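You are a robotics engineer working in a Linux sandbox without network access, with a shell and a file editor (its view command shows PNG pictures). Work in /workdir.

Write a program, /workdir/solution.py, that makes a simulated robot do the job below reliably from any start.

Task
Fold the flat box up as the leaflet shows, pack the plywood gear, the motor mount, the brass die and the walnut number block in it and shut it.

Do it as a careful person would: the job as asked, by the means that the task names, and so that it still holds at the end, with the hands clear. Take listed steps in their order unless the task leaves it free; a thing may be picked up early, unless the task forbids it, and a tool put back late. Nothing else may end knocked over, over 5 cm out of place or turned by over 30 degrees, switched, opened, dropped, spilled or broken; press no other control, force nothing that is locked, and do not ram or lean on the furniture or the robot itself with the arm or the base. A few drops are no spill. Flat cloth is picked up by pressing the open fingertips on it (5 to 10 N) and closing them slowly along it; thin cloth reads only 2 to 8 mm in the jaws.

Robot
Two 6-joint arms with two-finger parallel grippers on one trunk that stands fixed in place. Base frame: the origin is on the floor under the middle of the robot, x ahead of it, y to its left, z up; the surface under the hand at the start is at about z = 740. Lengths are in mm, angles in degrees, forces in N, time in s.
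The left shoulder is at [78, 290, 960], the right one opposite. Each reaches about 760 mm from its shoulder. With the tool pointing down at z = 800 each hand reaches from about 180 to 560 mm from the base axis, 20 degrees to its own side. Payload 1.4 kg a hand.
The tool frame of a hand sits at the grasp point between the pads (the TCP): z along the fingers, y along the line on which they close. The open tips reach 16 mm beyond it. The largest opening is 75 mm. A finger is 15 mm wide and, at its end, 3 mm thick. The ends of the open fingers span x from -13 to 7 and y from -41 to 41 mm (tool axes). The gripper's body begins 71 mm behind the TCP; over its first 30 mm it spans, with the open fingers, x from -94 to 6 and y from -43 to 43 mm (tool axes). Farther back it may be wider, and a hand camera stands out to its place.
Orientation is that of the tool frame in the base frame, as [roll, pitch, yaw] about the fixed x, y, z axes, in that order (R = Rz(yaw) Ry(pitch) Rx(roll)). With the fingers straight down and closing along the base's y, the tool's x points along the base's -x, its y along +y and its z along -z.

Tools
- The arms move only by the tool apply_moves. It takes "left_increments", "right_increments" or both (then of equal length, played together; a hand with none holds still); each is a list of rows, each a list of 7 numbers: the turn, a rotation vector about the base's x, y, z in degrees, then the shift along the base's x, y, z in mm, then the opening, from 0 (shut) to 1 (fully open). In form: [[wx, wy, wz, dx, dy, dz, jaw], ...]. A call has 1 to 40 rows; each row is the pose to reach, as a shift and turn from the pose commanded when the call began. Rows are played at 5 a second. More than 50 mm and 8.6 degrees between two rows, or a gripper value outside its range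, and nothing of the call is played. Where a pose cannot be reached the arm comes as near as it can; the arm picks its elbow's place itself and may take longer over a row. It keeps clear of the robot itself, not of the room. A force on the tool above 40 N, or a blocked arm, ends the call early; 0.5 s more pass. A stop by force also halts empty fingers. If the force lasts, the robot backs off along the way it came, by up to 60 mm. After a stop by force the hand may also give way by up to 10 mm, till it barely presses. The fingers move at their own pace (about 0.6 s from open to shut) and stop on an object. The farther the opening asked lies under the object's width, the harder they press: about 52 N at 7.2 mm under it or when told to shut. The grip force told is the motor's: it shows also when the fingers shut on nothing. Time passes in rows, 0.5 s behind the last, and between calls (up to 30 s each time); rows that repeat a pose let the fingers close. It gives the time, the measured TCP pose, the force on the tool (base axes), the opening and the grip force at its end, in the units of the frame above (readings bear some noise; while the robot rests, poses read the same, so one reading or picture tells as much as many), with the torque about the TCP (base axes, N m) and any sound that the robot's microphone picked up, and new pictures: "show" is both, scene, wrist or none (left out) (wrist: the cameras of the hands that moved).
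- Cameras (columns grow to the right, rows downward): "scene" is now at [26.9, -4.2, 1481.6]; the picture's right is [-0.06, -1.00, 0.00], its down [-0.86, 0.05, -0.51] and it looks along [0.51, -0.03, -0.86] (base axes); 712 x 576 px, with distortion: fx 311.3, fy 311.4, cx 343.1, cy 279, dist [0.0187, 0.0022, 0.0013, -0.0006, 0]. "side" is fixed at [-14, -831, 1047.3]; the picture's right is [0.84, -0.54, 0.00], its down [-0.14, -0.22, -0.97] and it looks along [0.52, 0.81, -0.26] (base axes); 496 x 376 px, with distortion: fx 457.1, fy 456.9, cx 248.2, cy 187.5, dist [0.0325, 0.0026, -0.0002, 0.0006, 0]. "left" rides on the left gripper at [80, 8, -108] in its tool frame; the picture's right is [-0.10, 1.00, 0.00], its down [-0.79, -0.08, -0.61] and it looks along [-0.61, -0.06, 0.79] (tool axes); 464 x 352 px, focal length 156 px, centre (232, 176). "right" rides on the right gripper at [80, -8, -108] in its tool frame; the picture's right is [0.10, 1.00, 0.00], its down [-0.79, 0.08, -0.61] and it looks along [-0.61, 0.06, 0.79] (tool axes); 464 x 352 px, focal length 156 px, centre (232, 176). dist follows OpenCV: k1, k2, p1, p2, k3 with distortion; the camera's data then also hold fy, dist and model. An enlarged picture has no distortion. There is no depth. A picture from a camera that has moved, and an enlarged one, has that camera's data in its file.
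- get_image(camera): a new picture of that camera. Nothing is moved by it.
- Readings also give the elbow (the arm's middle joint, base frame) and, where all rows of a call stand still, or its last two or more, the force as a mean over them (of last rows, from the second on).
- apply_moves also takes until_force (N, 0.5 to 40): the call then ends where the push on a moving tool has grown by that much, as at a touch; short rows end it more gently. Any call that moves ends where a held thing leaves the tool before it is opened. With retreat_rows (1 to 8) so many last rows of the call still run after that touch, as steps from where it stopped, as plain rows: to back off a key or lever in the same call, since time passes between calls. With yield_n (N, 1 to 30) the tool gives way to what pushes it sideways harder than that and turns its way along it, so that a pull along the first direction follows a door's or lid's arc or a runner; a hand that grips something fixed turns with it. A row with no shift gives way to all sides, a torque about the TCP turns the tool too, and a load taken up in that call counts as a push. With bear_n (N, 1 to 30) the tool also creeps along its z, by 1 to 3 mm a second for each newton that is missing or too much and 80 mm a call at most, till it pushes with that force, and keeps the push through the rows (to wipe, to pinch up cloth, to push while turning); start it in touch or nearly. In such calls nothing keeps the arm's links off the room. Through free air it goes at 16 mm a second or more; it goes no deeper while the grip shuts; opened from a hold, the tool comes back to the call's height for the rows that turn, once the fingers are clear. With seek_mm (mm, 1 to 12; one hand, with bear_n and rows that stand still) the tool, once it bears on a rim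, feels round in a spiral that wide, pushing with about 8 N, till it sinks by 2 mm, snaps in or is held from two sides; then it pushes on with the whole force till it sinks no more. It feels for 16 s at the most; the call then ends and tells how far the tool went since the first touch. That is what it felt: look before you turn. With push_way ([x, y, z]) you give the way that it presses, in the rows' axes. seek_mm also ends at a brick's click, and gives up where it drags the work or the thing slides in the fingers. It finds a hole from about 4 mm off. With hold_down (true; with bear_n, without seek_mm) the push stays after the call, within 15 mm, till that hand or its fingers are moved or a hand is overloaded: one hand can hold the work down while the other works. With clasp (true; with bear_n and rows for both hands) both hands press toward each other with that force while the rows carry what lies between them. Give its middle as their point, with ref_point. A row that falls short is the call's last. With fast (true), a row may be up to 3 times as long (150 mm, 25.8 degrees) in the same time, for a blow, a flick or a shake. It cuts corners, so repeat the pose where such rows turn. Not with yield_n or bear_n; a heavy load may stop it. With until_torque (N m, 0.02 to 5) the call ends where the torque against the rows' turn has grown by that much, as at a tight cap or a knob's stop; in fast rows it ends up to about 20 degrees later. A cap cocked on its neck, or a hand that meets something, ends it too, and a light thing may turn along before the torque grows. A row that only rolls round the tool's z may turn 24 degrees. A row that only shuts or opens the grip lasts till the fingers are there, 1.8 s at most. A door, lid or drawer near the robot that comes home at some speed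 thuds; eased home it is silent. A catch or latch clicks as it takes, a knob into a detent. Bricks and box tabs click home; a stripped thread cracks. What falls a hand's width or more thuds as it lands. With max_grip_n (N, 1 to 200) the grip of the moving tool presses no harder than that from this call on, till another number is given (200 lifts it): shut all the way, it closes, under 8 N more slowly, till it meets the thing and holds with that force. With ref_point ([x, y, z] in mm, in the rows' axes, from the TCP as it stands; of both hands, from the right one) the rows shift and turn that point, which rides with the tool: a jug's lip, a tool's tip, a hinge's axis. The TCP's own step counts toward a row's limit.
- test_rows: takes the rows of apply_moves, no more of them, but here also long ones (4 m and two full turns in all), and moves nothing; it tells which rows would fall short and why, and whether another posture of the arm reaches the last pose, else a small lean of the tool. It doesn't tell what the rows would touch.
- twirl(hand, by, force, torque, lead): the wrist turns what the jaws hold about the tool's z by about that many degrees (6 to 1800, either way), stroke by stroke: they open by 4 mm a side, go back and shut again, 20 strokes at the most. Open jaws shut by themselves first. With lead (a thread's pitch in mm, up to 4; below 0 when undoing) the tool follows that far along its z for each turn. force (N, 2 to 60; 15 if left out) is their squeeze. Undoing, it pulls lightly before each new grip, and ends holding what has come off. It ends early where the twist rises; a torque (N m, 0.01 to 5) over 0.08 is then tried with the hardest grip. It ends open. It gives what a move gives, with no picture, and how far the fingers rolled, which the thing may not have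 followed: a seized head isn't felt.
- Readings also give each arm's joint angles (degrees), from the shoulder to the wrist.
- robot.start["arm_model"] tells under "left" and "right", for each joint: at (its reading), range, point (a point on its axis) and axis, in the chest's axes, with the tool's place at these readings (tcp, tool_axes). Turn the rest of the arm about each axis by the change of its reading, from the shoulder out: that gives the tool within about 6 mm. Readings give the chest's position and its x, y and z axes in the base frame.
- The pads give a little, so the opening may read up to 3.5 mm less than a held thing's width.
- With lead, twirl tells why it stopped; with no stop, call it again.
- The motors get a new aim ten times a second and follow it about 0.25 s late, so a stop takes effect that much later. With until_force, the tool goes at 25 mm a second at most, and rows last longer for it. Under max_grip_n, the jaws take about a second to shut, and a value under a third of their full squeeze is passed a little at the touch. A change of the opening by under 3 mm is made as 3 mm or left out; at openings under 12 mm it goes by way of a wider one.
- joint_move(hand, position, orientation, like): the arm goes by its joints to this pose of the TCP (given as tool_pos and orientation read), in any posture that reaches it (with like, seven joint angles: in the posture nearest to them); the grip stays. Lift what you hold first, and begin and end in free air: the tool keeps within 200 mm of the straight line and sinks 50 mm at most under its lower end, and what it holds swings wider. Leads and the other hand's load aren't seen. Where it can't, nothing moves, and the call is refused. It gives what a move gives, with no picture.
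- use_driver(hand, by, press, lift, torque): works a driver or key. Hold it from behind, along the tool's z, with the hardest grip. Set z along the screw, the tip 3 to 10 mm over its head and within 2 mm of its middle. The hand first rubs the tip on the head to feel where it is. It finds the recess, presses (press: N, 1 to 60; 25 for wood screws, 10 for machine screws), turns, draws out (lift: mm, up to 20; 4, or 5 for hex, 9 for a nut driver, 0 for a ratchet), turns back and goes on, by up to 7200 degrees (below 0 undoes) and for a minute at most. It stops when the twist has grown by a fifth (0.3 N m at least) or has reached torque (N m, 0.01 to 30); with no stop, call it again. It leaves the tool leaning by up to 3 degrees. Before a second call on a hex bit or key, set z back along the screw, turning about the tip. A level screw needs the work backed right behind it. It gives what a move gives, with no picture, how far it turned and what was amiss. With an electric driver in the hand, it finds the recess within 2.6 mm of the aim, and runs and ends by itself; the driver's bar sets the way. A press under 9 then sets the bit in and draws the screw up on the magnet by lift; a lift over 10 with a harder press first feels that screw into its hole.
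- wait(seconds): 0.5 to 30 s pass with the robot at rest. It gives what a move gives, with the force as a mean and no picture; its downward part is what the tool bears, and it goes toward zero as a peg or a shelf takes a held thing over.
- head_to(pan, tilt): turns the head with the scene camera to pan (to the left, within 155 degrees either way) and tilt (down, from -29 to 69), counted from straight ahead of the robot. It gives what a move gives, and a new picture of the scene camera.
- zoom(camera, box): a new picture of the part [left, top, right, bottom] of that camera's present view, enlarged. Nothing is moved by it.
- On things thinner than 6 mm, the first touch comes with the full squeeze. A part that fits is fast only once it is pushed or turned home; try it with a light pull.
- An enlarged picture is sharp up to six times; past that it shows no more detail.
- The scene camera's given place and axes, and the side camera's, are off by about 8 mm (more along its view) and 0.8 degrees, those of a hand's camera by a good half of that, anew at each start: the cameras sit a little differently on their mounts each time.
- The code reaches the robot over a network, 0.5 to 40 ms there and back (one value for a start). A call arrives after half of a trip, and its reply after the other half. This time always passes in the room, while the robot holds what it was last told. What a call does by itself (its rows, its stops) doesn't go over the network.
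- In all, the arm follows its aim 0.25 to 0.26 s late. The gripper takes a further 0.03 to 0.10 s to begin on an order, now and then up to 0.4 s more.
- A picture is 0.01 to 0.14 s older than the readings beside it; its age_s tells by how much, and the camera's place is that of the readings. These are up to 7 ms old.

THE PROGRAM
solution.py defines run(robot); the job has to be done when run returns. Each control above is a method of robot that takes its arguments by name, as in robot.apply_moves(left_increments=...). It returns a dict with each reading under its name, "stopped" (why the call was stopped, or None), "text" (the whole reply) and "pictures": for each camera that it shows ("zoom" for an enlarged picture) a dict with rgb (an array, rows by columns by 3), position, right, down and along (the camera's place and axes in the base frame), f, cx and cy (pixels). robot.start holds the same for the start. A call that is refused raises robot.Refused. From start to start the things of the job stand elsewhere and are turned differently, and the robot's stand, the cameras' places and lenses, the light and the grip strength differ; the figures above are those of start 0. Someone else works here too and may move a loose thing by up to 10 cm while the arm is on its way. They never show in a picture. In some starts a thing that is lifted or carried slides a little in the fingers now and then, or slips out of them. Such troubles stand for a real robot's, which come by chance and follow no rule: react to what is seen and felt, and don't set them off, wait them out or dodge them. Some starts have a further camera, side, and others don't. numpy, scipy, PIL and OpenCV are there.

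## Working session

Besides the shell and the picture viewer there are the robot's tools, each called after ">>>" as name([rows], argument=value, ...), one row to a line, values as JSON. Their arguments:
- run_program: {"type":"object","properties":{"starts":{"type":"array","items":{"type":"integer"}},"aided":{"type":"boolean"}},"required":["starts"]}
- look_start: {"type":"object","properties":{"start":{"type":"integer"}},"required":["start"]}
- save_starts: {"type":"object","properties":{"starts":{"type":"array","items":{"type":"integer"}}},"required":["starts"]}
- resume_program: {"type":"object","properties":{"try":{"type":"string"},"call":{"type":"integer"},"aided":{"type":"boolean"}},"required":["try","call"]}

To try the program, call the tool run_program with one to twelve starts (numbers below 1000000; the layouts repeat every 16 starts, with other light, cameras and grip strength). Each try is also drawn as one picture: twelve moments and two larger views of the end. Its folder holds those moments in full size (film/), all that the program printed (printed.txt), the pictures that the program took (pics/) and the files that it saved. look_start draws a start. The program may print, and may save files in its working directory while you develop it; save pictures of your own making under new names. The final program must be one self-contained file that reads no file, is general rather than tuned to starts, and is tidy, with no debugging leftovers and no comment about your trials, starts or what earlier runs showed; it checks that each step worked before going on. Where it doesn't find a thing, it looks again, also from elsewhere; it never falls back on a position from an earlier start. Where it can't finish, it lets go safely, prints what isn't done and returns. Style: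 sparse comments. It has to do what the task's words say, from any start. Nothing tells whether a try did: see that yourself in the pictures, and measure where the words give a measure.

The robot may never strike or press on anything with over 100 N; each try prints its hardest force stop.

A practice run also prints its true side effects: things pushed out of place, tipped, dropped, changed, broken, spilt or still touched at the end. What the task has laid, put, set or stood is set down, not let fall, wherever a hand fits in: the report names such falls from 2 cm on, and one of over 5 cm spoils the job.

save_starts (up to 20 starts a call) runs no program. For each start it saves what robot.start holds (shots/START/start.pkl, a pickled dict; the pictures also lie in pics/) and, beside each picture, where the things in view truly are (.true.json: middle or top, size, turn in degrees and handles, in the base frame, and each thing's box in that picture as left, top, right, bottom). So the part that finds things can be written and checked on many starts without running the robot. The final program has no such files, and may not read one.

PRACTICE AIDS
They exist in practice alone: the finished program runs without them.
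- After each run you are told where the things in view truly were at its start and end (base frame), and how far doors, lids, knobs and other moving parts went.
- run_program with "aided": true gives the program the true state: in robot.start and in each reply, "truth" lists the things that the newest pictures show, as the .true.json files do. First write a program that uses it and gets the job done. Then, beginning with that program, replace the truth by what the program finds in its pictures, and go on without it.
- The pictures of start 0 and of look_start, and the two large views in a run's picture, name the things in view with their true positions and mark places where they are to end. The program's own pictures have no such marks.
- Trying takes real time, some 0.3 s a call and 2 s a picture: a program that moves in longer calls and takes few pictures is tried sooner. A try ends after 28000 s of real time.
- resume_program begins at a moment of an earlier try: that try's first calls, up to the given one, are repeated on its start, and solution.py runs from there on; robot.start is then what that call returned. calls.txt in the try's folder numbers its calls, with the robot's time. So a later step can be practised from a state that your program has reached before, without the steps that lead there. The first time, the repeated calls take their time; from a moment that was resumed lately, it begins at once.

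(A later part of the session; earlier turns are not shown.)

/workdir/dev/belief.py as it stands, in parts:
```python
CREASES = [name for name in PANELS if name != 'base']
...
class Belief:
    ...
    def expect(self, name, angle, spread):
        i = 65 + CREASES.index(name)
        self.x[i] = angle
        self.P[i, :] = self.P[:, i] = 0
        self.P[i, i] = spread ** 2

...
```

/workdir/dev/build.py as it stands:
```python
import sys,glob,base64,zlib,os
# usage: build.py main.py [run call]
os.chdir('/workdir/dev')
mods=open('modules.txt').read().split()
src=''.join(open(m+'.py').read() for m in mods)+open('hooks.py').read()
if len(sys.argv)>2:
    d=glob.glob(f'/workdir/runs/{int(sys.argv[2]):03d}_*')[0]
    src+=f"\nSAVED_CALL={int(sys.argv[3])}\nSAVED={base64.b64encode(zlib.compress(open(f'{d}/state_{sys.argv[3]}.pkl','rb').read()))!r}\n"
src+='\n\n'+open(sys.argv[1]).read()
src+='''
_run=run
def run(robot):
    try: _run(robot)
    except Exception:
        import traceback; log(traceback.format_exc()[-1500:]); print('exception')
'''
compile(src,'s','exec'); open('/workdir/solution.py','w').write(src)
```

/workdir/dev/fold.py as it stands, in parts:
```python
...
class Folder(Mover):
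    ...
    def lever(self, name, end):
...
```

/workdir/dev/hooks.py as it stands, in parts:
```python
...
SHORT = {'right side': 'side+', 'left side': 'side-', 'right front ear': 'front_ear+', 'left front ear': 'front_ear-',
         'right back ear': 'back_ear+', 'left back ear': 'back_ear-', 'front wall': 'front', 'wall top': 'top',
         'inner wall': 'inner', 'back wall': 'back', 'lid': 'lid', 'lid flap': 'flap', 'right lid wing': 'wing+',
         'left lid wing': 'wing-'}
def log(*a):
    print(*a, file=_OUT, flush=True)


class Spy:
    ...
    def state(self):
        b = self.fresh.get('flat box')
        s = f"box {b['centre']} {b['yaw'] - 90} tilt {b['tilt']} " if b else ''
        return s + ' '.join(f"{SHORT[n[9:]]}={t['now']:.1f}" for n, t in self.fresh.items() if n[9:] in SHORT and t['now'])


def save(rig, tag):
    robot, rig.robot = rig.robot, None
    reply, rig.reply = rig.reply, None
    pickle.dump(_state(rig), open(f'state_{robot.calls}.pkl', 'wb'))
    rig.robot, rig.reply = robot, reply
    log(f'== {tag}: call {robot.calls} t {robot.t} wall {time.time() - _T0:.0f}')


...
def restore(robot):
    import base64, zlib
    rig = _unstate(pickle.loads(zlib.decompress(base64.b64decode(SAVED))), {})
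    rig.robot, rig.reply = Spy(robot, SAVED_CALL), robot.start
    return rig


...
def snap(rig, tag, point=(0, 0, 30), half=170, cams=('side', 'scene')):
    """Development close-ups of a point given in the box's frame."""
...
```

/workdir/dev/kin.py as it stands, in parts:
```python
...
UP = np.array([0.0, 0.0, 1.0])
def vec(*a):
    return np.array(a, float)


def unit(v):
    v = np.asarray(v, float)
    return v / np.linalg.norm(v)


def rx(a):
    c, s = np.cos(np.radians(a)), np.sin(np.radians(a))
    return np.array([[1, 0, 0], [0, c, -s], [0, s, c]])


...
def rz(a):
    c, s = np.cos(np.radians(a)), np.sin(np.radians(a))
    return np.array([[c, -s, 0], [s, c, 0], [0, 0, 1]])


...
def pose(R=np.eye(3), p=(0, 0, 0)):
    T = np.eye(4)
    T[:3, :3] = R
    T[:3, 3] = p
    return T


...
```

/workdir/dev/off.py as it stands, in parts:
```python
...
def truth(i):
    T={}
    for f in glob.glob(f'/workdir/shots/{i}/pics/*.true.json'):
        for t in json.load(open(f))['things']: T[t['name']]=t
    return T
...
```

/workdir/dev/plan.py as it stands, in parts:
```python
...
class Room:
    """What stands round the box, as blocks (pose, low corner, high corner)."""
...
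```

```bash
cd /workdir/dev; cat motion.py plan.py fold.py
```

```text
class Trouble(Exception):
    pass


def blend(A, B, t):
    return pose(rot(rotvec(B[:3, :3] @ A[:3, :3].T) * t) @ A[:3, :3], A[:3, 3] * (1 - t) + B[:3, 3] * t)


def strides(A, B, mm, degrees):
    return max(np.linalg.norm(B[:3, 3] - A[:3, 3]) / mm, np.linalg.norm(rotvec(B[:3, :3] @ A[:3, :3].T)) / degrees)


def line(A, B, mm=30.0, degrees=6.0):
    n = max(1, int(np.ceil(strides(A, B, mm, degrees))))
    return [blend(A, B, (i + 1) / n) for i in range(n)]


class Arm:
    """Keeps the commanded pose and learns how far each joint trails it through friction."""

    def __init__(self, side, belief, reading):
        self.side, self.belief = side, belief
        self.read(reading)
        self.command = pose(Rotation.from_euler('xyz', reading[side + '_orientation'], degrees=True).as_matrix(),
                            reading[side + '_tool_pos'])
        self.aim, self.way, self.jaw, self.push = self.q.copy(), np.zeros(6), 1.0, np.zeros(3)
        self.weights = np.array([np.diag([2.0, 60.0, 4.0])] * 6)
        self.sums = np.array([W @ (band, slope, 0) for W, band, slope in
                              zip(self.weights, (0.3, 1.3, 1.1, 1.1, 0.8, 0.7), (0, 0.12, 0.2, 0, 0, 0))])

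    def read(self, reading):
        self.q = np.delete(np.array(reading[self.side + '_joint angles'], float), 2)
        self.width = reading[self.side + '_gripper_width']

    def lag(self):
        return self.q - ik(self.side, self.command)[0]

    def features(self, q, way):
        return np.c_[-way, -way * joint_loads(self.side, q), np.ones(6)]

    def expected_lag(self, q, way):
        return (self.features(q, way) * np.linalg.solve(self.weights, self.sums[..., None])[..., 0]).sum(1)

    def learn(self, moved):
        for j, (f, lag) in enumerate(zip(self.features(self.q, self.way), self.lag())):
            if moved[j]:
                self.weights[j] += 4 * np.outer(f, f)
                self.sums[j] += 4 * f * lag

    def tool(self):
        return true_tool(self.side, self.belief[self.side], self.q, self.lag())

    def aimed(self):
        return true_tool(self.side, self.belief[self.side], self.aim, -self.way)

    def joints(self, T, way=np.zeros(6)):
        q = ik(self.side, T)[0]
        for _ in range(3):
            q = ik(self.side, T @ inv(true_tool(self.side, self.belief[self.side], q, -way)) @ fk(self.side, q))[0]
        return q

    def commands(self, path, pushes):
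        """For each true pose, what to command so that the tips get there despite friction, and push as asked."""
        commands, self.run = [], np.zeros(6)
        for T, push in zip(path, pushes):
            change = self.joints(T, self.way) - self.aim
            way = np.where(np.abs(change) > 0.08, np.sign(change), self.way)
            self.run = np.where(way == self.way, self.run, 0) + np.abs(change)
            self.way, self.aim, self.push = way, self.joints(T, way), push
            q = self.aim - self.expected_lag(self.aim, way) + deflection(self.side, self.aim, push)
            q = np.clip(q, Q_LOW + 1.5, Q_HIGH - 1.5)
            q[2] = max(q[2], FORE_BEND + 3)
            commands.append(fk(self.side, q))
        return commands


class Rig:
    """The robot, with poses given and told as they truly are."""

    def __init__(self, robot):
        self.robot = robot
        self.white = {name: white_point(robot.start['pictures'][name], grey_pixels(name, robot.start['pictures'][name]))
                      for name in ('scene', 'left', 'right')}
        self.belief = Belief(np.zeros(3))
        self.arms = {side: Arm(side, self.belief, robot.start) for side in SIGN}
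        self.reply = robot.start

    def view(self, name, picture):
        view = View(picture, self.white[name])
        view.name = name
        if name in SIGN:
            view.q, view.lag = self.arms[name].q, self.arms[name].lag()
        view.T = self.belief.camera(view, self.belief[name])
        return view

    def picture(self, name):
        return self.view(name, self.robot.get_image(camera=name)['pictures'][name])

    def zoomed(self, name, box):
        return self.view(name, self.robot.zoom(camera=name, box=[int(b) for b in box])['pictures']['zoom'])

    def play(self, paths, jaws=None, pushes=None, free=False, **options):
        """Runs true tool poses, five a second. A jaw is one opening or one for each pose."""
        count = max(len(path) for path in paths.values())
        padded = lambda items: list(items) + [items[-1]] * (count - len(items))
        steps = {}
        for side, path in paths.items():
            arm = self.arms[side]
            openings = padded(np.atleast_1d((jaws or {}).get(side, arm.jaw)))
            forces = padded(np.atleast_2d((pushes or {}).get(side, np.zeros(3))))
            steps[side] = [(arm.command, arm.jaw)] + list(zip(arm.commands(padded(path), forces), openings))
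        rows = {side: [] for side in paths}
        for i in range(count):
            n = max(1, int(np.ceil(max(strides(s[i][0], s[i + 1][0], 48, 8.3) for s in steps.values()))))
            for side, s in steps.items():
                rows[side] += [(blend(s[i][0], s[i + 1][0], (k + 1) / n), s[i + 1][1]) for k in range(n)]
        while rows:
            self.send({side: r[:40] for side, r in rows.items()}, options)
            rows = {side: r[40:] for side, r in rows.items() if r[40:]}
        if free:
            for side in paths:
                self.arms[side].learn(self.arms[side].run > 2.5)

    def send(self, rows, options):
        arguments = {}
        for side, items in rows.items():
            arm = self.arms[side]
            R, p = arm.command[:3, :3], arm.command[:3, 3]
            arguments[side + '_increments'] = [np.r_[rotvec(T[:3, :3] @ R.T), T[:3, 3] - p, jaw].tolist() for T, jaw in items]
        self.reply = self.robot.apply_moves(**arguments, **options)
        for side, items in rows.items():
            self.arms[side].command, self.arms[side].jaw = items[-1]
        for arm in self.arms.values():
            arm.read(self.reply)
        if self.reply['stopped'] or 'out of reach' in self.reply['text']:
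            raise Trouble('a move was cut short: %s' % self.reply['stopped'])

    def settle(self, side, T, tolerance=1.0, tries=2):
        arm = self.arms[side]
        for _ in range(tries):
            if strides(arm.tool(), T, tolerance, 2.0) < 1:
                break
            arm.aim = arm.q.copy()
            self.play({side: [T, T]})


PANEL_BOUNDS = {name: (outline(name, -CARD / 2).min(0), outline(name, CARD / 2).max(0)) for name in PANELS}
PARKS = [vec(a, b, c, d, 90, 0) for a in (-5, -25, -45, -70) for b, c, d in ((5, 95, 65), (-20, 90, 70))]


class Stroke:
    """Ways of doing one thing with one hand: tool poses [way, step], and for each step the opening, push and box."""

    def __init__(self, T, opening, boxes, pushes=None, touched=(), cost=0.0, notes=None):
        self.T, self.boxes, self.touched = T, boxes, touched
        self.opening = np.broadcast_to(opening, T.shape[:2])
        self.pushes = np.broadcast_to(np.zeros(3) if pushes is None else pushes, T.shape[:2] + (3,))
        self.cost = np.broadcast_to(cost, len(T))
        self.notes = notes


class Way:
    def __init__(self, stroke, side, index, score, q):
        self.side, self.score, self.q = side, score, q
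        self.T, self.opening, self.pushes = stroke.T[index], stroke.opening[index], stroke.pushes[index]
        self.note = stroke.notes[index] if stroke.notes is not None else None
        self.balls = arm_balls(side, q, self.opening)


class Room:
    """What stands round the box, as blocks (pose, low corner, high corner)."""

    def __init__(self):
        self.blocks = {}

    def slack(self, balls, boxes, touched=()):
        """The least clearance beyond what is needed, in mm."""
        slack = trunk_gap(balls) - 14
        height = balls[..., 2] - RADII - TABLE_Z
        slack = np.minimum(slack, np.where(IS_TIP, 8 * (height + 2.5), np.where(IS_FINGER, 4 * height, height - 10)).min(-1))
        for name, (T, low, high) in self.blocks.items():
            gap = block_gap(seen_from(T, balls), low, high) - RADII
            near = 99 if name in touched else 2 * (gap - 3)
            slack = np.minimum(slack, np.where(IS_FINGER, near, gap - 10).min(-1))
        balls, radii, finger = balls[..., :HAND_BALLS + 5, :], RADII[:HAND_BALLS + 5], IS_FINGER[:HAND_BALLS + 5]
        for name, T in boxes.items():
            gap = block_gap(seen_from(T, balls), *PANEL_BOUNDS[name]) - radii
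            near = 99 if name in touched else 4 * (gap - 0.5)
            slack = np.minimum(slack, np.where(finger, near, gap - 5).min(-1))
        return slack

    def ways(self, stroke, sides=tuple(SIGN), count=12):
        """The best of a stroke's ways, for each hand."""
        found = []
        for side in sides:
            q = many_ik(side, stroke.T)
            room = 2 * (joint_room(q).min(1) - 5)
            room[np.abs(np.diff(q, axis=1)).max((1, 2), initial=0) > 100] = -1
            keep = np.flatnonzero(room > 0)
            q, room, opening, pushes = q[keep], room[keep], stroke.opening[keep], stroke.pushes[keep]
            slack = np.minimum(room, self.slack(arm_balls(side, q, opening), stroke.boxes, stroke.touched).min(1))
            if pushes.any():
                driven = q + deflection(side, q, pushes)
                slack = np.minimum(slack, trunk_gap(arm_balls(side, driven, opening)).min(1) - 12)
                slack = np.minimum(slack, 2 * (joint_room(driven).min(1) - 3))
            score = np.minimum(slack, 12) + 0.1 * np.minimum(room, 40) - stroke.cost[keep] - np.maximum(80 - q[..., 2].min(1), 0) / 8
            for i in [i for i in np.argsort(-score) if slack[i] > 0][:count]:
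                found.append(Way(stroke, side, keep[i], score[i], q[i]))
        return sorted(found, key=lambda way: -way.score)

    def pair(self, work, hold):
        """The best way of working together with a way of holding by the other hand."""
        holds, best = self.ways(hold, count=60), None
        for way in self.ways(work):
            others = [h for h in holds if h.side != way.side]
            if not others or best and way.score + others[0].score < best[0]:
                continue
            pressed = np.array([h.balls[-1] for h in others])
            gaps = arms_gap(pressed[:, None], way.balls[None]).min(1) - 22
            for other, gap in zip(others, gaps):
                score = way.score + other.score + min(gap - 25, 0) / 2
                if gap > 0 and (not best or score > best[0]):
                    best = score, way, other
        return best

    def route(self, side, start, goal, opening, other, boxes, load=None):
        """Joint angles to pass through on a free way from start to goal, or None."""
        def slack(q):
            balls = arm_balls(side, q, opening)
            spare = np.minimum(self.slack(balls, boxes) - 6, arms_gap(balls, other) - 16)
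            spare = np.minimum(spare, 2 * (balls[..., IS_TIP, 2].min(-1) - TABLE_Z - 25))
            return np.minimum(spare, 4 * (joint_room(q) - 3))

        ends = np.minimum(slack(np.array([start, goal])) - 3, 0)

        def free(a, b):
            q = np.linspace(a, b, int(np.abs(b - a).max() / 2) + 2)
            near_start, near_goal = (np.abs(q - end).max(1) < 12 for end in (start, goal))
            return (slack(q) >= np.minimum(ends[0] * near_start, ends[1] * near_goal)).all()

        if free(start, goal):
            return [goal]
        rng = np.random.default_rng(0)
        raised = [many_ik(side, lifted(fk(side, q), (0, 0, z))) for q in (start, goal) for z in (40, 90)]
        around = [end + rng.normal(0, 1, (25, 6)) * (12, 12, 15, 20, 15, 20) for end in (start, goal, (start + goal) / 2)]
        stops = np.concatenate([raised, PARKS, *around])
        stops = stops[slack(stops) > 4]
        length = lambda a, b: np.abs((a - b) * (1.3, 1.3, 1, 0.7, 0.6, 0.4)).max()
        stops = sorted(stops, key=lambda q: length(start, q) + length(q, goal))[:40]
        firsts, lasts = [], []
        for q in stops:
            first, last = free(start, q), free(q, goal)
            if first and last:
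                return [q, goal]
            firsts += [q] * int(first)
            lasts += [q] * int(last)
        for a, b in sorted(((a, b) for a in firsts for b in lasts), key=lambda ab: length(start, ab[0]) + length(*ab) + length(ab[1], goal))[:80]:
            if free(a, b):
                return [a, b, goal]


def leanings(most, count, seed=0):
    """Orientations with the fingers within so many degrees of straight down, and their tilts."""
    rng = np.random.default_rng(seed)
    tilt, toward, yaw = most * rng.random(count) ** 0.7, rng.uniform(0, 360, count), rng.uniform(0, 360, count)
    return turns(2, toward) @ turns(1, tilt) @ turns(2, yaw - toward) @ DOWN, tilt


def box_states(box, angles, changes):
    """Each panel's poses for a list of changes to the angles."""
    states = [panel_poses(box, {**angles, **change}) for change in changes]
    return {name: np.array([state[name] for state in states]) for name in PANELS}


class Mover(Rig):
    """Brings the hands to where they work, round whatever is in the way."""

    def __init__(self, robot):
        super().__init__(robot)
        self.room = Room()

    def balls(self, side):
        arm = self.arms[side]
        return arm_balls(side, many_ik(side, arm.aimed()), 75 * arm.jaw)

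    def try_go(self, side, goal, opening):
        arm = self.arms[side]
        start = many_ik(side, arm.aimed())
        stops = self.room.route(side, start, goal, max(opening, 75 * arm.jaw), self.balls(OTHER[side]), self.belief.panels())
        if stops is None:
            return False
        path = []
        for a, b in zip([start] + stops, stops):
            n = int(np.abs((b - a) * (1.2, 1.2, 1, 0.8, 0.8, 0.7)).max() / 5.5) + 1
            path += [fk(side, q) for q in np.linspace(a, b, n + 1)[1:]]
        self.play({side: path + path[-1:]}, {side: opening / 75}, free=True)
        return True

    def park(self, side, clear_of=None):
        for q in PARKS:
            balls = arm_balls(side, q, 75)
            if self.room.slack(balls, self.belief.panels()) > 15 and (clear_of is None or arms_gap(balls, clear_of).min() > 35):
                if self.try_go(side, q, 75 * self.arms[side].jaw):
                    return
        raise Trouble('the %s arm has nowhere to go' % side)

    def make_room(self, way):
        if arms_gap(self.balls(OTHER[way.side]), way.balls).min() < 30:
            self.park(OTHER[way.side], way.balls)

    def go(self, way):
        if not self.try_go(way.side, way.q[0], way.opening[0]):
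            self.park(OTHER[way.side], way.balls)
            if not self.try_go(way.side, way.q[0], way.opening[0]):
                raise Trouble('there is no free way for the %s hand' % way.side)

    def follow(self, side, T, opening=None, pushes=None, mm=14.0):
        """Passes through these poses from where the hand is, in short rows."""
        arm = self.arms[side]
        T = np.reshape(T, (-1, 4, 4))
        opening = np.broadcast_to(75 * arm.jaw if opening is None else opening, len(T))
        pushes = np.broadcast_to(np.zeros(3) if pushes is None else pushes, (len(T), 3))
        path, jaws, forces, last = [], [], [], (arm.aimed(), 75 * arm.jaw, arm.push)
        for step in zip(T, opening, pushes):
            part = line(last[0], step[0], mm, 7)
            path += part
            jaws += list(np.linspace(last[1], step[1], len(part) + 1)[1:] / 75)
            forces += list(np.linspace(last[2], step[2], len(part) + 1)[1:])
            last = step
        self.play({side: path}, {side: np.clip(jaws, 0, 1)}, {side: forces})


SPRING = 15.0
FLAP_LENGTH = {'side+': 50.5, 'side-': 50.5, 'wing+': 42.6, 'wing-': 42.6, 'flap': 42.3, 'inner': 48.2}
FLAP_SPAN = {'side+': (-55, 55), 'side-': (-55, 55), 'wing+': (-250, -198), 'wing-': (198, 250), 'flap': (-50, 50),
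             'inner': (-16, 16)}


def crease_frame(panels, name):
    """x along the crease, y outward over the flat panel, z up from its parent."""
    parent, point, out, _ = PANELS[name]
    return panels[parent] @ pose(np.c_[np.cross(vec(*out, 0), UP), vec(*out, 0), UP], (*point, 0))


def lever_steps(name, start, end):
    """One finger pins the card inside the crease, the other levers the flap up by its edge.
    Rows: the inner finger's place and height, the hand's roll, the opening, the push and the flap's angle."""
    rim = lambda angle: (rx(angle) @ vec(0, FLAP_LENGTH[name], -CARD / 2))[1:] - (0, CARD / 2)
    flat = start < 5
    inner = -12 if flat else max(-24, rim(start)[0] + 5 - 75)
    wide, roll, press = rim(start)[0] + (4 if flat else 5) - inner, -3.2 * flat, 15 if flat else 9
    steps = [(inner, z, roll, wide, 0, start) for z in (max(rim(start)[1] + 22, 45), 7, 3, 0)]
    steps += [(inner, 0, roll, wide, press * k, start) for k in (0.5, 1)]
    grip = max(rim(start)[1], 0)
    for k, angle in enumerate(np.r_[start, np.linspace(start + 4, end, int((end - start) / 7) + 2)]):
        slid = min(k, 1) + (angle > 16)
        at = inner + (2 + 3 * slid if flat else 1 + 4 * (angle - start) / (end - start))
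        span = rim(angle) - (at, 0)
        length = np.linalg.norm(span)
        roll = np.degrees(np.arctan2(span[1], span[0]) - np.arcsin(min(grip / length, 1)))
        wide = FLAP_LENGTH[name] + 8.5 - 3.2 * slid - 0.5 * (k > 0) if flat else np.sqrt(max(length ** 2 - grip ** 2, 0)) - 1
        steps += [(at, 0, roll, wide, press, angle)] * (2 if k < 2 else 1)
    rest = max(end - SPRING, start)
    wide = min(wide + 24, 75)
    steps += [(at, 0, roll, wide, press * k, rest) for k in (1, 0.4)]
    steps += [(at - 3, 8, roll, wide, 0, rest), (at - 6, max(rim(rest)[1] + 20, 45), roll / 2, wide, 0, rest)]
    return np.array(steps, float)


def lever_stroke(box, angles, name, end, only=None):
    inner, z, roll, opening, press, angle = lever_steps(name, angles[name], end).T
    notes = only or [(along, flip, pitch) for along in np.linspace(*FLAP_SPAN[name], 5) for flip in (0, 180)
                     for pitch in (-24, -12, 0, 12, 24)]
    along, flip, pitch = np.array(notes, float).T[..., None]
    R = turns(0, roll) @ turns(1, pitch) @ turns(2, flip) @ DOWN
    zero = np.zeros(R.shape[:2])
    pin = np.stack([along + zero, inner + zero, CARD / 2 + z + 2.5 * np.maximum(np.sin(np.radians(roll)), 0) + zero], -1)
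    middle = np.stack([zero, opening / 2 + zero, 5.5 * np.abs(np.sin(np.radians(pitch))) + zero], -1)
    T = crease_frame(panel_poses(box, angles), name) @ tip_poses(R, pin + (turns(0, roll) @ middle[..., None])[..., 0])
    touched = (name, PANELS[name][0], 'front') if name == 'inner' else (name, PANELS[name][0])
    return Stroke(T, opening, box_states(box, angles, [{name: a} for a in angle]), -np.outer(press, UP), touched,
                  np.abs(pitch[:, 0]) / 6 + np.abs(along[:, 0] - np.mean(FLAP_SPAN[name])) / 40, notes)


def against(panel, name, spot, R, sign):
    """Poses of the shut fingers as they touch a panel at a spot, pushing along its normal times sign."""
    local = np.swapaxes(panel[..., :3, :3], -1, -2) @ R
    points = SHUT_FINGERS @ np.swapaxes(local, -1, -2)
    low, high = PANEL_BOUNDS[name]
    flat = points[..., :2] + spot[..., None, :]
    over = ((flat > low[:2] - 1) & (flat < high[:2] + 1)).all(-1)
    depth = np.where(over, sign * points[..., 2], -9).max(-1)
    tip = np.concatenate([np.broadcast_to(spot, depth.shape + (2,)), -sign * (depth[..., None] + CARD / 2)], -1)
    return panel @ tip_poses(local, tip), depth


def hover(T, height=78):
    tip = T[..., 2, 3] + 16 * T[..., 2, 2] - FLOOR_Z
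    return lifted(T, np.maximum(height - tip, 30)[..., None] * UP)


def sweep_stroke(box, angles, name, spots, changes, back, sign=1, follow=(0,), tilt=50, only=None):
    """The shut fingers push a panel through these changes of the angles, and leave it as it springs back."""
    boxes = box_states(box, angles, [changes[0]] * 2 + changes + [back] * 3)
    panel = boxes[name]
    if only:
        R, spot, share = (np.array(column) for column in zip(*only))
    else:
        rng = np.random.default_rng(1)
        R = box[:3, :3] @ leanings(tilt, 900)[0]
        spot, share = np.array(spots, float)[rng.integers(len(spots), size=len(R))], rng.choice(follow, len(R))
    turned = np.cumsum([vec(0, 0, 0)] + [rotvec(b[:3, :3] @ a[:3, :3].T) for a, b in zip(panel, panel[1:])], 0)
    turned -= turned[2:-3].mean(0)
    along = Rotation.from_rotvec(np.radians(share[:, None, None] * turned).reshape(-1, 3)).as_matrix()
    T, depth = against(panel, name, spot[:, None], along.reshape(len(R), -1, 3, 3) @ R[:, None], sign)
    for i, off in ((0, 8), (1, 8), (-2, 6), (-1, 6)):
        T[:, i] = lifted(T[:, i], -sign * off * panel[i, :3, 2])
    T[:, 0], T[:, -1] = hover(T[:, 0]), hover(T[:, -1])
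    cost = 0.5 * np.maximum(depth[:, -4] - 5, 0) + 0.3 * np.maximum(depth.max(1) - 10, 0) + 6 * (1 + R[:, 2, 2])
    return Stroke(T, 0, boxes, None, (name,), cost, list(zip(R, spot, share)))


def hold_stroke(boxes, name, low, high, press=10, only=None):
    """The shut fingers pin a panel that lies on the table, clear of all these states of the box."""
    panel = boxes[name][0]
    if only:
        R, spot = (np.array(column) for column in zip(*only))
    else:
        R = panel[:3, :3] @ leanings(45, 1200, 2)[0]
        spot = np.random.default_rng(3).uniform(low, high, (len(R), 2))
    T = against(panel, name, spot, R, -1)[0]
    picks = np.linspace(0, len(boxes[name]) - 1, 5).astype(int)
    T = np.stack([hover(T), lifted(T, 6 * UP)] + [T] * len(picks), 1)
    pushes = -np.outer([0, 0] + [press] * len(picks), UP)
    boxes = {key: states[np.r_[0, 0, picks]] for key, states in boxes.items()}
    return Stroke(T, 0, boxes, pushes, (name,), 10 * (1 + R[:, 2, 2]), list(zip(R, spot)))


def ear_strokes(box, angles, name, end):
    start, sign = angles[name], np.sign(end - angles[name])
    e, s = (1 if 'front' in name else -1), (1 if name[-1] == '+' else -1)
    spots = [(e * u, s * v) for u in (106, 112) for v in (116, 120)]
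    changes = [{name: a} for a in np.linspace(start, end, int(abs(end - start) / 14) + 2)]
    back = {name: end - sign * min(SPRING + 3, abs(end - start))}
    work = lambda box, only=None: sweep_stroke(box, angles, name, spots, changes, back, sign, (0, 0.3), 40, only)
    return work, ('base', (-65, -65), (65, 65))


class Folder(Mover):
    def look(self, side):
        pass

    def lever(self, name, end):
        plan = lambda only=None: lever_stroke(self.belief.box(), self.belief.angles(), name, end, only)
        ways = self.room.ways(plan(), count=1)
        if not ways:
            raise Trouble('no hand can reach the ' + name)
        way = ways[0]
        self.make_room(way)
        self.go(way)
        self.look(way.side)
        stroke = plan([way.note])
        self.follow(way.side, stroke.T[0], stroke.opening[0], stroke.pushes[0])
        self.belief.expect(name, end - SPRING, 8)
        self.look(way.side)
        return way

    def sweep(self, work, grip):
        stroke = work(self.belief.box())
        best = self.room.pair(stroke, hold_stroke(stroke.boxes, *grip))
        if not best:
            raise Trouble('no way to hold and fold')
        _, way, holder = best
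        self.make_room(holder)
        self.go(holder)
        self.look(holder.side)
        hold = hold_stroke(work(self.belief.box(), [way.note]).boxes, *grip, only=[holder.note])
        self.follow(holder.side, hold.T[0, :4], 0, np.r_[np.zeros((3, 3)), hold.pushes[0, 3:4]])
        self.go(way)
        self.look(way.side)
        self.follow(way.side, work(self.belief.box(), [way.note]).T[0], 0)
        self.follow(holder.side, hold.T[0, 2::-1], 0)
        self.look(way.side)
        return way, holder
```

```bash
cd /workdir/dev; cat t1.py e3.py lib.py off.py see.py; cat e6.py; ls /workdir /workdir/runs
```

```text
from lib import *
def leaflet(a,b):
    a,b=vec(*a,740),vec(*b,740); e=unit(b-a); o=np.cross(UP,e)
    return pose(np.c_[e,o,UP]@rx(63),(a+b)/2),vec(-210,0,-60),vec(210,297,0)
room=Room(); room.blocks['leaflet']=leaflet((684,-188),(374,-490))
for n,t in truth(14).items():
    if not n.startswith('flat'): room.blocks[n]=(pose(rz(t['yaw']),t['centre']),-vec(*t['size'])/2,vec(*t['size'])/2)
B=box_pose(325,-154,33); A={n:0 for n in CREASES}
print(lever_steps('side+',0,31).round(1)); print(lever_steps('side+',47,106).round(1)[5:])
for n in FLAP_LENGTH:
  for a0,a1 in ((0,31),(16,62),(47,106)):
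    t=time.time(); w=room.ways(lever_stroke(B,{**A,n:a0},n,a1),count=1); print(n,a0,[(x.side,round(x.score,1),vec(*x.note)) for x in w],round(time.time()-t,2))
A.update({'side+':90,'side-':90})
for n in CREASES:
    if 'ear' in n:
        t=time.time(); work,grip=ear_strokes(B,A,n,105); s=work(B); b=room.pair(s,hold_stroke(s.boxes,*grip))
        print(n,b and (round(b[0]),b[1].side,round(b[1].score),b[1].note[1:],b[2].note[1]),round(time.time()-t,2))
DOWN=ry(180)
def tip_pose(R,p): return pose(R,np.asarray(p,float)-R@vec(0,0,16))
def run(robot):
    robot=Spy(robot); rig=Rig(robot); bel=rig.belief
    v=rig.view('scene',robot.start['pictures']['scene'])
    bel.x[62:65]=find_blank(v)[0]
    log(bel.observe(v),bel['box'])
    for side in SIGN: log(bel.observe(rig.view(side,robot.start['pictures'][side]),(24,14,8,4,3)),bel['box'])
    rng=np.random.default_rng(2)
    park={'left':pose(DOWN,[300,330,950]),'right':pose(rz(-40)@DOWN,[270,-390,960])}
    for side in ('right','left'):
        rig.play({OTHER[side]:rig.joint_line(OTHER[side],park[OTHER[side]])},free=True)
        if side=='left': log('scene',bel.observe(rig.picture('scene')))
        P=[]; B=bel.box()
        while len(P)<10:
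            p=apply(B,[rng.uniform(-20,160),rng.uniform(-60,130),rng.uniform(60,150)])
            if p[0]<290: continue
            az=np.degrees(np.arctan2(*(p-arm_root(side))[1::-1]))
            R=rz(az)@ry(rng.uniform(-35,15))@rx(rng.uniform(-25,25))@rz(rng.uniform(-90,90))@DOWN
            T=pose(R,p); q,m=ik(side,T)
            if m<8 or q[2]<35: continue
            pts=apply(T,[[90,0,-118],[-95,0,-50],[-44,0,-166]])
            if pts[:,0].min()<215 or apply(inv(B),pts)[:,1].min()<-110: continue
            if np.dot(unit(B[:3,3]-apply(T,[80,0,-108])),R@[-.61,0,.79])<0.75: continue
            P.append((q[5],T))
        P.sort(key=lambda a:a[0]); P=P[::2]+P[1::2][::-1]
        for _,T in P:
            rig.play({side:rig.joint_line(side,T)+[T]},free=True)
            a=rig.arms[side]; before=a.tool(); v=rig.picture(side); n=bel.observe(v,(16,8,4,3))
            log(side,'track',before[:3,3]-T[:3,3],'corr',a.tool()[:3,3]-before[:3,3],n,round(v.surprise),bel['box'])
    for side in SIGN: log(side,bel[side].round(2).tolist())
    save(rig,'calibrated')
import sys; sys.path.insert(0,'/workdir/dev')
from off import *
for _f in open('/workdir/dev/modules.txt').read().split():
    exec(compile(open(f'/workdir/dev/{_f}.py').read(),_f+'.py','exec'))
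np.set_printoptions(precision=2,suppress=True,linewidth=200)
def overlay(view,poses,k=2,gain=1.4,found=True):
    im=cv2.resize(np.clip(view.rgb*gain,0,255).astype(np.uint8),None,fx=k,fy=k,interpolation=cv2.INTER_CUBIC)
    for n,T in poses.items():
        c=outline(n,CARD/2)
        for a,b in zip(c,np.roll(c,-1,0)):
            X=apply(inv(view.T)@T,np.linspace(a,b,8)); X=X[X[:,2]>20]
            if len(X)>1: cv2.polylines(im,[np.int32(((view.pixels(X)+.5)*k-.5)*16)],False,(255,0,0),1,cv2.LINE_AA,4)
    if found:
      for n,(rim,nor,seen) in getattr(view,'found',{}).items():
        for s in seen: cv2.circle(im,tuple(np.int32(((s+.5)*k-.5)*16)),24,(0,255,0),-1,cv2.LINE_AA,4)
    return im
import json,pickle,glob
import numpy as np, cv2
from PIL import Image
def start(i): return pickle.load(open(f'/workdir/shots/{i}/start.pkl','rb'))
def truth(i):
    T={}
    for f in glob.glob(f'/workdir/shots/{i}/pics/*.true.json'):
        for t in json.load(open(f))['things']: T[t['name']]=t
    return T
def loadpic(path):
    p=json.load(open(path.replace('.png','.json')))
    p={k:(np.array(v) if isinstance(v,list) else v) for k,v in p.items()}
    p['rgb']=np.array(Image.open(path).convert('RGB'))
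    return p
def proj(p,X):
    X=np.asarray(X,float)-p['position']
    z=X@p['along']; x=X@p['right']/z; y=X@p['down']/z
    if 'dist' in p:
        k1,k2,p1,p2,k3=p['dist']; r2=x*x+y*y; g=1+k1*r2+k2*r2**2+k3*r2**3
        x,y=x*g+2*p1*x*y+p2*(r2+2*x*x), y*g+p1*(r2+2*y*y)+2*p2*x*y
    u=np.stack([p['f']*x+p['cx'],p.get('fy',p['f'])*y+p['cy']],-1)
    u[z<1]=-1e4
    return u
def rect(p,X):
    u=proj(p,X).astype(np.float32)
    return cv2.remap(p['rgb'],u[...,0],u[...,1],cv2.INTER_LINEAR)
def montage(ims,cols,path,scale=1):
    ims=[np.array(Image.open(i).convert('RGB')) if isinstance(i,str) else i for i in ims]
    if scale!=1: ims=[cv2.resize(i,None,fx=scale,fy=scale,interpolation=cv2.INTER_AREA) for i in ims]
    h=max(i.shape[0] for i in ims); w=max(i.shape[1] for i in ims)
    M=np.zeros((h*((len(ims)+cols-1)//cols),w*cols,3),np.uint8)
    for k,i in enumerate(ims): M[k//cols*h:k//cols*h+i.shape[0],k%cols*w:k%cols*w+i.shape[1]]=i
    Image.fromarray(M).save(path)
import sys,glob,os
from off import *
d=sorted(glob.glob('/workdir/runs/*'))[-1] if sys.argv[1]=='last' else glob.glob(f'/workdir/runs/{int(sys.argv[1]):03d}_*')[0]
f=sorted(glob.glob(d+'/snap_*.jpg'))
if len(sys.argv)>3: f=f[int(sys.argv[2])-1:int(sys.argv[3])]
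elif len(sys.argv)>2: f=[f[int(i)-1] for i in sys.argv[2].split(',')]
else: print(d); print(open(d+'/log.txt').read())
if f: montage(f[:12],min(4,len(f)),'/tmp/a.png',1 if len(f)<=3 else 0.8)
else: Image.new('RGB',(8,8)).save('/tmp/a.png')
DOWN=ry(180)
def tip_pose(R,p): return pose(R,np.asarray(p,float)-R@vec(0,0,16))
def crease_frame(poses,name,along):
    parent,point,out,_=PANELS[name]; o=vec(*out,0); e=np.cross(o,UP)
    return poses[parent]@pose(np.c_[e,o,UP],vec(*point,0)+along*e)
def edge(L,a): return rx(a)@vec(0,L,-CARD/2)
def straddle(o,rho,w,flip,pitch=0,z=0):
    R=rx(rho)@ry(pitch)@rz(flip)@DOWN
    return tip_pose(R,vec(0,o,CARD/2+z)+rx(rho)@vec(0,w/2,5.5*abs(np.sin(np.radians(pitch))))+(0,0,2.5*max(0,np.sin(np.radians(rho)))))
def tang(rig,n): return {SHORT.get(k[9:]):t.get('now') for k,t in rig.robot.truth.items()}[n]
def flat_fold(rig,side,name,along,flip,L,a0=0,stages=(31,62,106),pitch=0):
    arm=rig.arms[side]; bel=rig.belief
    for a1 in stages:
        C=crease_frame(bel.panels(),name,along)
        def tell(tag):
            T=inv(C)@arm.tool(); a,b=apply(T,(0,-arm.width/2,16)),apply(T,(0,arm.width/2,16))
            log('     ',tag,'tips',a[1:],b[1:],'grip',rig.reply[side+'_grip_force'],'w',arm.width,'off',np.linalg.norm(arm.command[:3,3]-fk(side,arm.q)[:3,3]).round(),'F',C[:3,:3].T@rig.reply[side+'_contact_force'])
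        first=a0<5
        o0=-7 if first else max(-22,edge(L,a0)[1]+4-75); w0=edge(L,a0)[1]+4-o0; N=15 if first else 9
        S=lambda o,rho,w,z=0: C@straddle(o,rho,w,flip,pitch,z)
        r0=-np.degrees(3.5/w0) if first else 0
        high=edge(L,a0)[2]+18
        rig.play({side:line(arm.aimed(),S(o0,r0,w0,high+8),20)},jaws={side:w0/75})
        rig.play({side:line(arm.aimed(),S(o0,r0,w0,6),10)+[S(o0,r0,w0,z) for z in (3,1,0)]}); tell('seat')
        rig.play({side:[S(o0,r0,w0)]*2},pushes={side:[(0,0,-N/2),(0,0,-N)]}); tell('press')
        h0=max(0,edge(L,a0)[2]-CARD/2)
        path,ws=[],[]
        for t in np.linspace(0,1,int((a1-a0)/7)+2):
            o=-3.5 if first else o0+2+4*t
            d=edge(L,a0+(a1-a0)*t)-(0,o,CARD/2); n=np.linalg.norm(d)
            rho=np.degrees(np.arctan2(d[2],d[1])-np.arcsin(min(1,h0/n))); w=np.sqrt(max(n*n-h0*h0,0))
            path.append(S(o,rho,w)); ws.append((L+3.5-2.5 if first else w-1)/75)
        rig.play({side:[path[0]]*2},jaws={side:ws[0]},pushes={side:(0,0,-N)}); tell('squeeze')
        rig.play({side:path[1:]},jaws={side:ws[1:]},pushes={side:(0,0,-N)}); tell(f'roll {rho:.0f}')
        snap(rig,f'{name} {a1}',cams=(side,))
        w1=min(75,w+22)
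        rig.play({side:[S(o,rho,w1)]*2+line(S(o,rho,w1),S(o,rho*.7,w1,25),10)},jaws={side:w1/75},pushes={side:[(0,0,-N),(0,0,-N/2),(0,0,0)]}); tell('off')
        snap(rig,f'{name} free',cams=(side,))
        a0=tang(rig,name); bel.expect(name,a0,0.01)
        b=rig.robot.truth['flat box']
def run(robot):
    rig=restore(robot); bel=rig.belief; L,Rt=rig.arms['left'],rig.arms['right']
    H=pose(Rt.aimed()[:3,:3],Rt.aimed()[:3,3]+(0,0,12))
    rig.play({'right':line(H,shifted(H,(0,-40,70)))+line(shifted(H,(0,-40,70)),shifted(H,(-40,-200,150)))})
    flat_fold(rig,'left','side+',45,180,50.5)
    rig.play({'left':line(L.aimed(),shifted(L.aimed(),(0,0,70)),20)})
    snap(rig,'end',(0,100,20),200,('left','side',))
    rig.robot.wait(seconds=20)
    snap(rig,'end 20s',(0,100,20),200,('scene',))
    save(rig,'side+')
/workdir:
dev
pics
runs
shots
solution.py
start0

/workdir/runs:
002_start14
003_start14
004_start11
005_start0
006_start14
007_start14
008_start14
009_start14
010_start14
011_start14
012_start14
013_start14
014_start14
015_start14
016_start14
017_start14
018_start14
```

```bash
cd /workdir/dev; cat > dev.py <<'EOF'
def leaflet_block(a,b):
    a,b=vec(*a,740),vec(*b,740); e=unit(b-a); o=np.cross(UP,e)
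    return pose(np.c_[e,o,UP]@rx(63),(a+b)/2),vec(-210,0,-60),vec(210,297,0)
def tang(rig,n): return {SHORT.get(k[9:]):t.get('now') for k,t in rig.robot.truth.items()}.get(n)
class Cheat(Folder):
    def look(self,side,tag=''):
        self.robot.get_image(camera='scene')
        for n in CREASES:
            a=tang(self,n)
            if a is not None: self.belief.expect(n,a,0.01)
        b=self.robot.truth['flat box']
        self.belief.x[62:65]=self.off+vec(*b['centre'][:2],b['yaw']-90)
        log('   look',self.robot.t,self.robot.state())
def cheat(robot):
    rig=restore(robot); rig.__class__=Cheat
    if not hasattr(rig,'room'):
        rig.room=Room(); rig.room.blocks['leaflet']=leaflet_block((684,-188),(374,-490))
        rig.robot.get_image(camera='scene')
        for n,t in rig.robot.truth.items():
            if not n.startswith('flat'): rig.room.blocks[n]=(pose(rz(t['yaw']),t['centre']),-vec(*t['size'])/2,vec(*t['size'])/2)
        for a in rig.arms.values(): a.push=np.zeros(3)
        b=rig.robot.truth['flat box']; log(b, rig.belief['box'])
        rig.off=rig.belief['box']-vec(*b['centre'][:2],b['yaw']-90)
    return rig
EOF
cat > e7.py <<'EOF'
def run(robot):
    rig=cheat(robot)
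    log(rig.robot.truth.keys())
    for name in ('side-','side+'):
        for end in (31,62,106):
            w=rig.lever(name,end); log(name,end,w.side,w.note,round(w.score,1))
        snap(rig,name,cams=(w.side,'side'))
    save(rig,'sides')
EOF
sed -i "s/+open('hooks.py').read()/+open('hooks.py').read()+open('dev.py').read()/" build.py
python3 build.py e7.py 6 43; python3 -c "
import json,glob
for t in json.load(open(glob.glob('/workdir/shots/14/pics/*scene.true.json')[0]))['things']: print(t)"
```

```text
{'name': 'flat box', 'centre': [325.0, -154.0, 741.0], 'size': [173.0, 163.0, 3.0], 'yaw': 123.0, 'tilt': 0, 'foot_top_z': [740.0, 743.0], 'box': [386, 296, 520, 422]}
{'name': 'plywood gear', 'centre': [702.0, 155.0, 749.0], 'size': [51.0, 50.0, 18.0], 'yaw': 101.0, 'tilt': 0, 'foot_top_z': [740.0, 758.0], 'box': [76, 401, 119, 443]}
{'name': 'flat box inside', 'top': [324.0, -155.0, 743.0], 'size': [146.0, 126.0], 'yaw': 123.0}
{'name': 'motor mount', 'centre': [558.0, -33.0, 748.0], 'size': [56.0, 40.0, 16.0], 'yaw': 109.0, 'tilt': 0, 'foot_top_z': [740.0, 756.0], 'box': [244, 331, 281, 376]}
{'name': 'brass die', 'centre': [504.0, 60.0, 748.0], 'size': [34.0, 34.0, 16.0], 'yaw': 18.0, 'tilt': 0, 'foot_top_z': [740.0, 756.0], 'box': [248, 415, 274, 442]}
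{'name': 'walnut number block', 'centre': [713.0, -9.0, 749.0], 'size': [58.0, 36.0, 18.0], 'yaw': 27.0, 'tilt': 0, 'foot_top_z': [740.0, 758.0], 'box': [137, 305, 182, 333]}
{'name': 'flat box right side', 'centre': [264.0, -60.0, 741.0], 'moves': 'turns', 'axis': [0.84, 0.55, 0.0], 'pivot': [278.0, -82.0, 741.0], 'now': -0.0, 'shut_open': [90.0, 0.0], 'box': [402, 411, 526, 459]}
{'name': 'flat box back wall', 'centre': [236.0, -213.0, 741.0], 'moves': 'turns', 'axis': [-0.55, 0.84, 0.0], 'pivot': [257.0, -199.0, 741.0], 'now': -0.0, 'shut_open': [90.0, 0.0], 'box': [497, 293, 558, 411]}
{'name': 'flat box front wall', 'centre': [415.0, -96.0, 741.0], 'moves': 'turns', 'axis': [0.55, -0.84, 0.0], 'pivot': [394.0, -110.0, 741.0], 'now': -0.0, 'shut_open': [90.0, 0.0], 'box': [350, 304, 400, 426]}
{'name': 'flat box right back ear', 'centre': [175.0, -119.0, 741.0], 'handles': [[159.0, -134.0, 741.0]], 'moves': 'turns', 'axis': [-0.55, 0.84, 0.0], 'pivot': [198.0, -103.0, 741.0], 'now': 0.0, 'shut_open': [90.0, 0.0], 'box': [518, 410, 562, 448]}
{'name': 'flat box right front ear', 'centre': [354.0, -2.0, 741.0], 'handles': [[376.0, 7.0, 741.0]], 'moves': 'turns', 'axis': [0.55, -0.84, 0.0], 'pivot': [329.0, -17.0, 741.0], 'now': -0.0, 'shut_open': [90.0, 0.0], 'box': [358, 423, 407, 460]}
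{'name': 'flat box left side', 'centre': [387.0, -248.0, 741.0], 'moves': 'turns', 'axis': [-0.84, -0.55, 0.0], 'pivot': [373.0, -227.0, 741.0], 'now': 0.0, 'shut_open': [90.0, 0.0], 'box': [383, 273, 495, 305]}
{'name': 'flat box wall top', 'centre': [439.0, -80.0, 741.0], 'moves': 'turns', 'axis': [0.55, -0.84, 0.0], 'pivot': [436.0, -82.0, 741.0], 'now': -0.0, 'shut_open': [90.0, 0.0], 'box': [346, 310, 361, 423]}
{'name': 'flat box inner wall', 'centre': [463.0, -64.0, 741.0], 'handles': [[478.0, -55.0, 741.0]], 'moves': 'turns', 'axis': [0.55, -0.84, 0.0], 'pivot': [442.0, -78.0, 741.0], 'now': -0.0, 'shut_open': [90.0, 0.0], 'box': [310, 310, 357, 425]}
{'name': 'flat box left back ear', 'centre': [297.0, -306.0, 741.0], 'handles': [[273.0, -310.0, 741.0]], 'moves': 'turns', 'axis': [-0.55, 0.84, 0.0], 'pivot': [322.0, -291.0, 741.0], 'now': 0.0, 'shut_open': [90.0, 0.0], 'box': [493, 265, 535, 295]}
{'name': 'flat box left front ear', 'centre': [477.0, -189.0, 741.0], 'handles': [[490.0, -168.0, 741.0]], 'moves': 'turns', 'axis': [0.55, -0.84, 0.0], 'pivot': [453.0, -206.0, 741.0], 'now': -0.0, 'shut_open': [90.0, 0.0], 'box': [344, 275, 387, 307]}
```

>>> resume_program(try="006_start14", call=43, aided=true)

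```text
start 14: the program ran to its end; ended at 92 s after 10 calls; force stops 0; side effects: none; picture: runs/019_start14/film.png
truly, at the start (base frame, mm): flat box middle [325.0, -154.0, 741.0], turned 123.0 degrees; plywood gear middle [702.0, 155.0, 749.0], turned 101.0 degrees; flat box inside top [324.0, -155.0, 743.0], turned 123.0 degrees; motor mount middle [558.0, -33.0, 748.0], turned 109.0 degrees; brass die middle [504.0, 60.0, 748.0], turned 18.0 degrees; walnut number block middle [713.0, -9.0, 749.0], turned 27.0 degrees; flat box right side middle [264.0, -60.0, 741.0], turned to -0.0 degrees (shut 90.0, open 0.0); flat box back wall middle [236.0, -213.0, 741.0], turned to -0.0 degrees (shut 90.0, open 0.0); flat box front wall middle [415.0, -96.0, 741.0], turned to -0.0 degrees (shut 90.0, open 0.0); flat box right back ear middle [175.0, -119.0, 741.0], turned to 0.0 degrees (shut 90.0, open 0.0); flat box right front ear middle [354.0, -2.0, 741.0], turned to -0.0 degrees (shut 90.0, open 0.0); flat box left side middle [387.0, -248.0, 741.0], turned to 0.0 degrees (shut 90.0, open 0.0); flat box wall top middle [439.0, -80.0, 741.0], turned to -0.0 degrees (shut 90.0, open 0.0); flat box inner wall middle [463.0, -64.0, 741.0], turned to -0.0 degrees (shut 90.0, open 0.0); flat box left back ear middle [297.0, -306.0, 741.0], turned to 0.0 degrees (shut 90.0, open 0.0); flat box left front ear middle [477.0, -189.0, 741.0], turned to -0.0 degrees (shut 90.0, open 0.0)
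truly, at the end (base frame, mm): flat box middle [325.0, -154.0, 741.0], turned 123.0 degrees; plywood gear middle [702.0, 155.0, 749.0], turned 101.0 degrees; flat box inside top [324.0, -155.0, 743.0], turned 123.0 degrees; motor mount middle [558.0, -33.0, 748.0], turned 109.0 degrees; brass die middle [504.0, 60.0, 748.0], turned 18.0 degrees; walnut number block middle [713.0, -9.0, 749.0], turned 27.0 degrees; flat box left side middle [387.0, -247.0, 742.0], turned to 0.1 degrees (shut 90.0, open 0.0); flat box left front ear middle [476.0, -188.0, 742.0], turned to 0.0 degrees (shut 90.0, open 0.0); flat box left back ear middle [297.0, -306.0, 742.0], turned to 0.1 degrees (shut 90.0, open 0.0); flat box front wall middle [415.0, -95.0, 742.0], turned to 0.0 degrees (shut 90.0, open 0.0); flat box back wall middle [235.0, -212.0, 742.0], turned to 0.0 degrees (shut 90.0, open 0.0); flat box wall top middle [439.0, -79.0, 742.0], turned to -0.0 degrees (shut 90.0, open 0.0); flat box inner wall middle [463.0, -63.0, 742.0], turned to -0.0 degrees (shut 90.0, open 0.0); flat box left lid wing middle [203.0, -355.0, 742.0], turned to 0.0 degrees (shut 90.0, open 0.0); flat box right side middle [264.0, -60.0, 741.0], turned to -0.0 degrees (shut 90.0, open 0.0); flat box lid middle [150.0, -268.0, 742.0], turned to -0.1 degrees (shut 90.0, open 0.0)
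truly, parts that move: flat box right side turns from 90 (shut) to 0 (open) degrees: -0 at the start, -0 to -0 on the way, -0 at the end; flat box back wall turns from 90 (shut) to 0 (open) degrees: -0 at the start, -0 to -0 on the way, 0 at the end; flat box front wall turns from 90 (shut) to 0 (open) degrees: -0 at the start, -0 to -0 on the way, 0 at the end; flat box right back ear turns from 90 (shut) to 0 (open) degrees: 0 at the start, 0 to 0 on the way, 0 at the end; flat box right front ear turns from 90 (shut) to 0 (open) degrees: -0 at the start, -0 to -0 on the way, -0 at the end; flat box left side turns from 90 (shut) to 0 (open) degrees: 0 at the start, 0 to 0.1 on the way, 0.1 at the end; flat box wall top turns from 90 (shut) to 0 (open) degrees: -0 at the start, -0 to -0 on the way, -0 at the end; flat box inner wall turns from 90 (shut) to 0 (open) degrees: -0 at the start, -0 to -0 on the way, -0 at the end
exception
```

```bash
cd /workdir/dev; python3 see.py last; cat ../runs/019*/calls.txt | tail -12
```

```text
/workdir/runs/019_start14
{'name': 'flat box', 'centre': [325.0, -154.0, 741.0], 'size': [173.0, 163.0, 3.0], 'yaw': 123.0, 'tilt': 0, 'foot_top_z': [740.0, 743.0]} [ 327.2 -155.8   32.2]
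dict_keys(['flat box', 'plywood gear', 'flat box inside', 'motor mount', 'brass die', 'walnut number block', 'flat box front wall', 'flat box wall top', 'flat box inner wall', 'flat box left front ear', 'flat box left side', 'flat box right front ear', 'flat box right side', 'flat box back wall', 'flat box left lid wing', 'flat box left back ear'])
   look 78.7 box [325.0, -154.0, 741.0] 33.0 tilt 0 
   look 84.1 box [325.0, -153.0, 741.0] 33.0 tilt 0 side-=0.1 back_ear-=0.1
side- 31 right (np.float64(0.0), 180, 0) 16.0
   look 85.7 box [325.0, -153.0, 741.0] 33.0 tilt 0 side-=0.1 back_ear-=0.1
   look 92.5 box [325.0, -154.0, 741.0] 33.0 tilt 0 side-=0.1 back_ear-=0.1 lid=-0.1
side- 62 right (np.float64(0.0), 180, 0) 16.0
Traceback (most recent call last):
  File "solution.py", line 1242, in run
    try: _run(robot)
         ~~~~^^^^^^^
  File "solution.py", line 1236, in run
    w=rig.lever(name,end); log(name,end,w.side,w.note,round(w.score,1))
  File "solution.py", line 1056, in lever
    raise Trouble('no hand can reach the ' + name)
<run_path>.Trouble: no hand can reach the side-


42 70.3 s apply_moves
43 70.3 s get_image
44 70.3 s get_image
45 74.7 s apply_moves
46 78.7 s apply_moves
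47 78.7 s get_image
48 84.1 s apply_moves
49 84.2 s get_image
50 85.7 s apply_moves
51 85.7 s get_image
52 92.5 s apply_moves
53 92.5 s get_image
```

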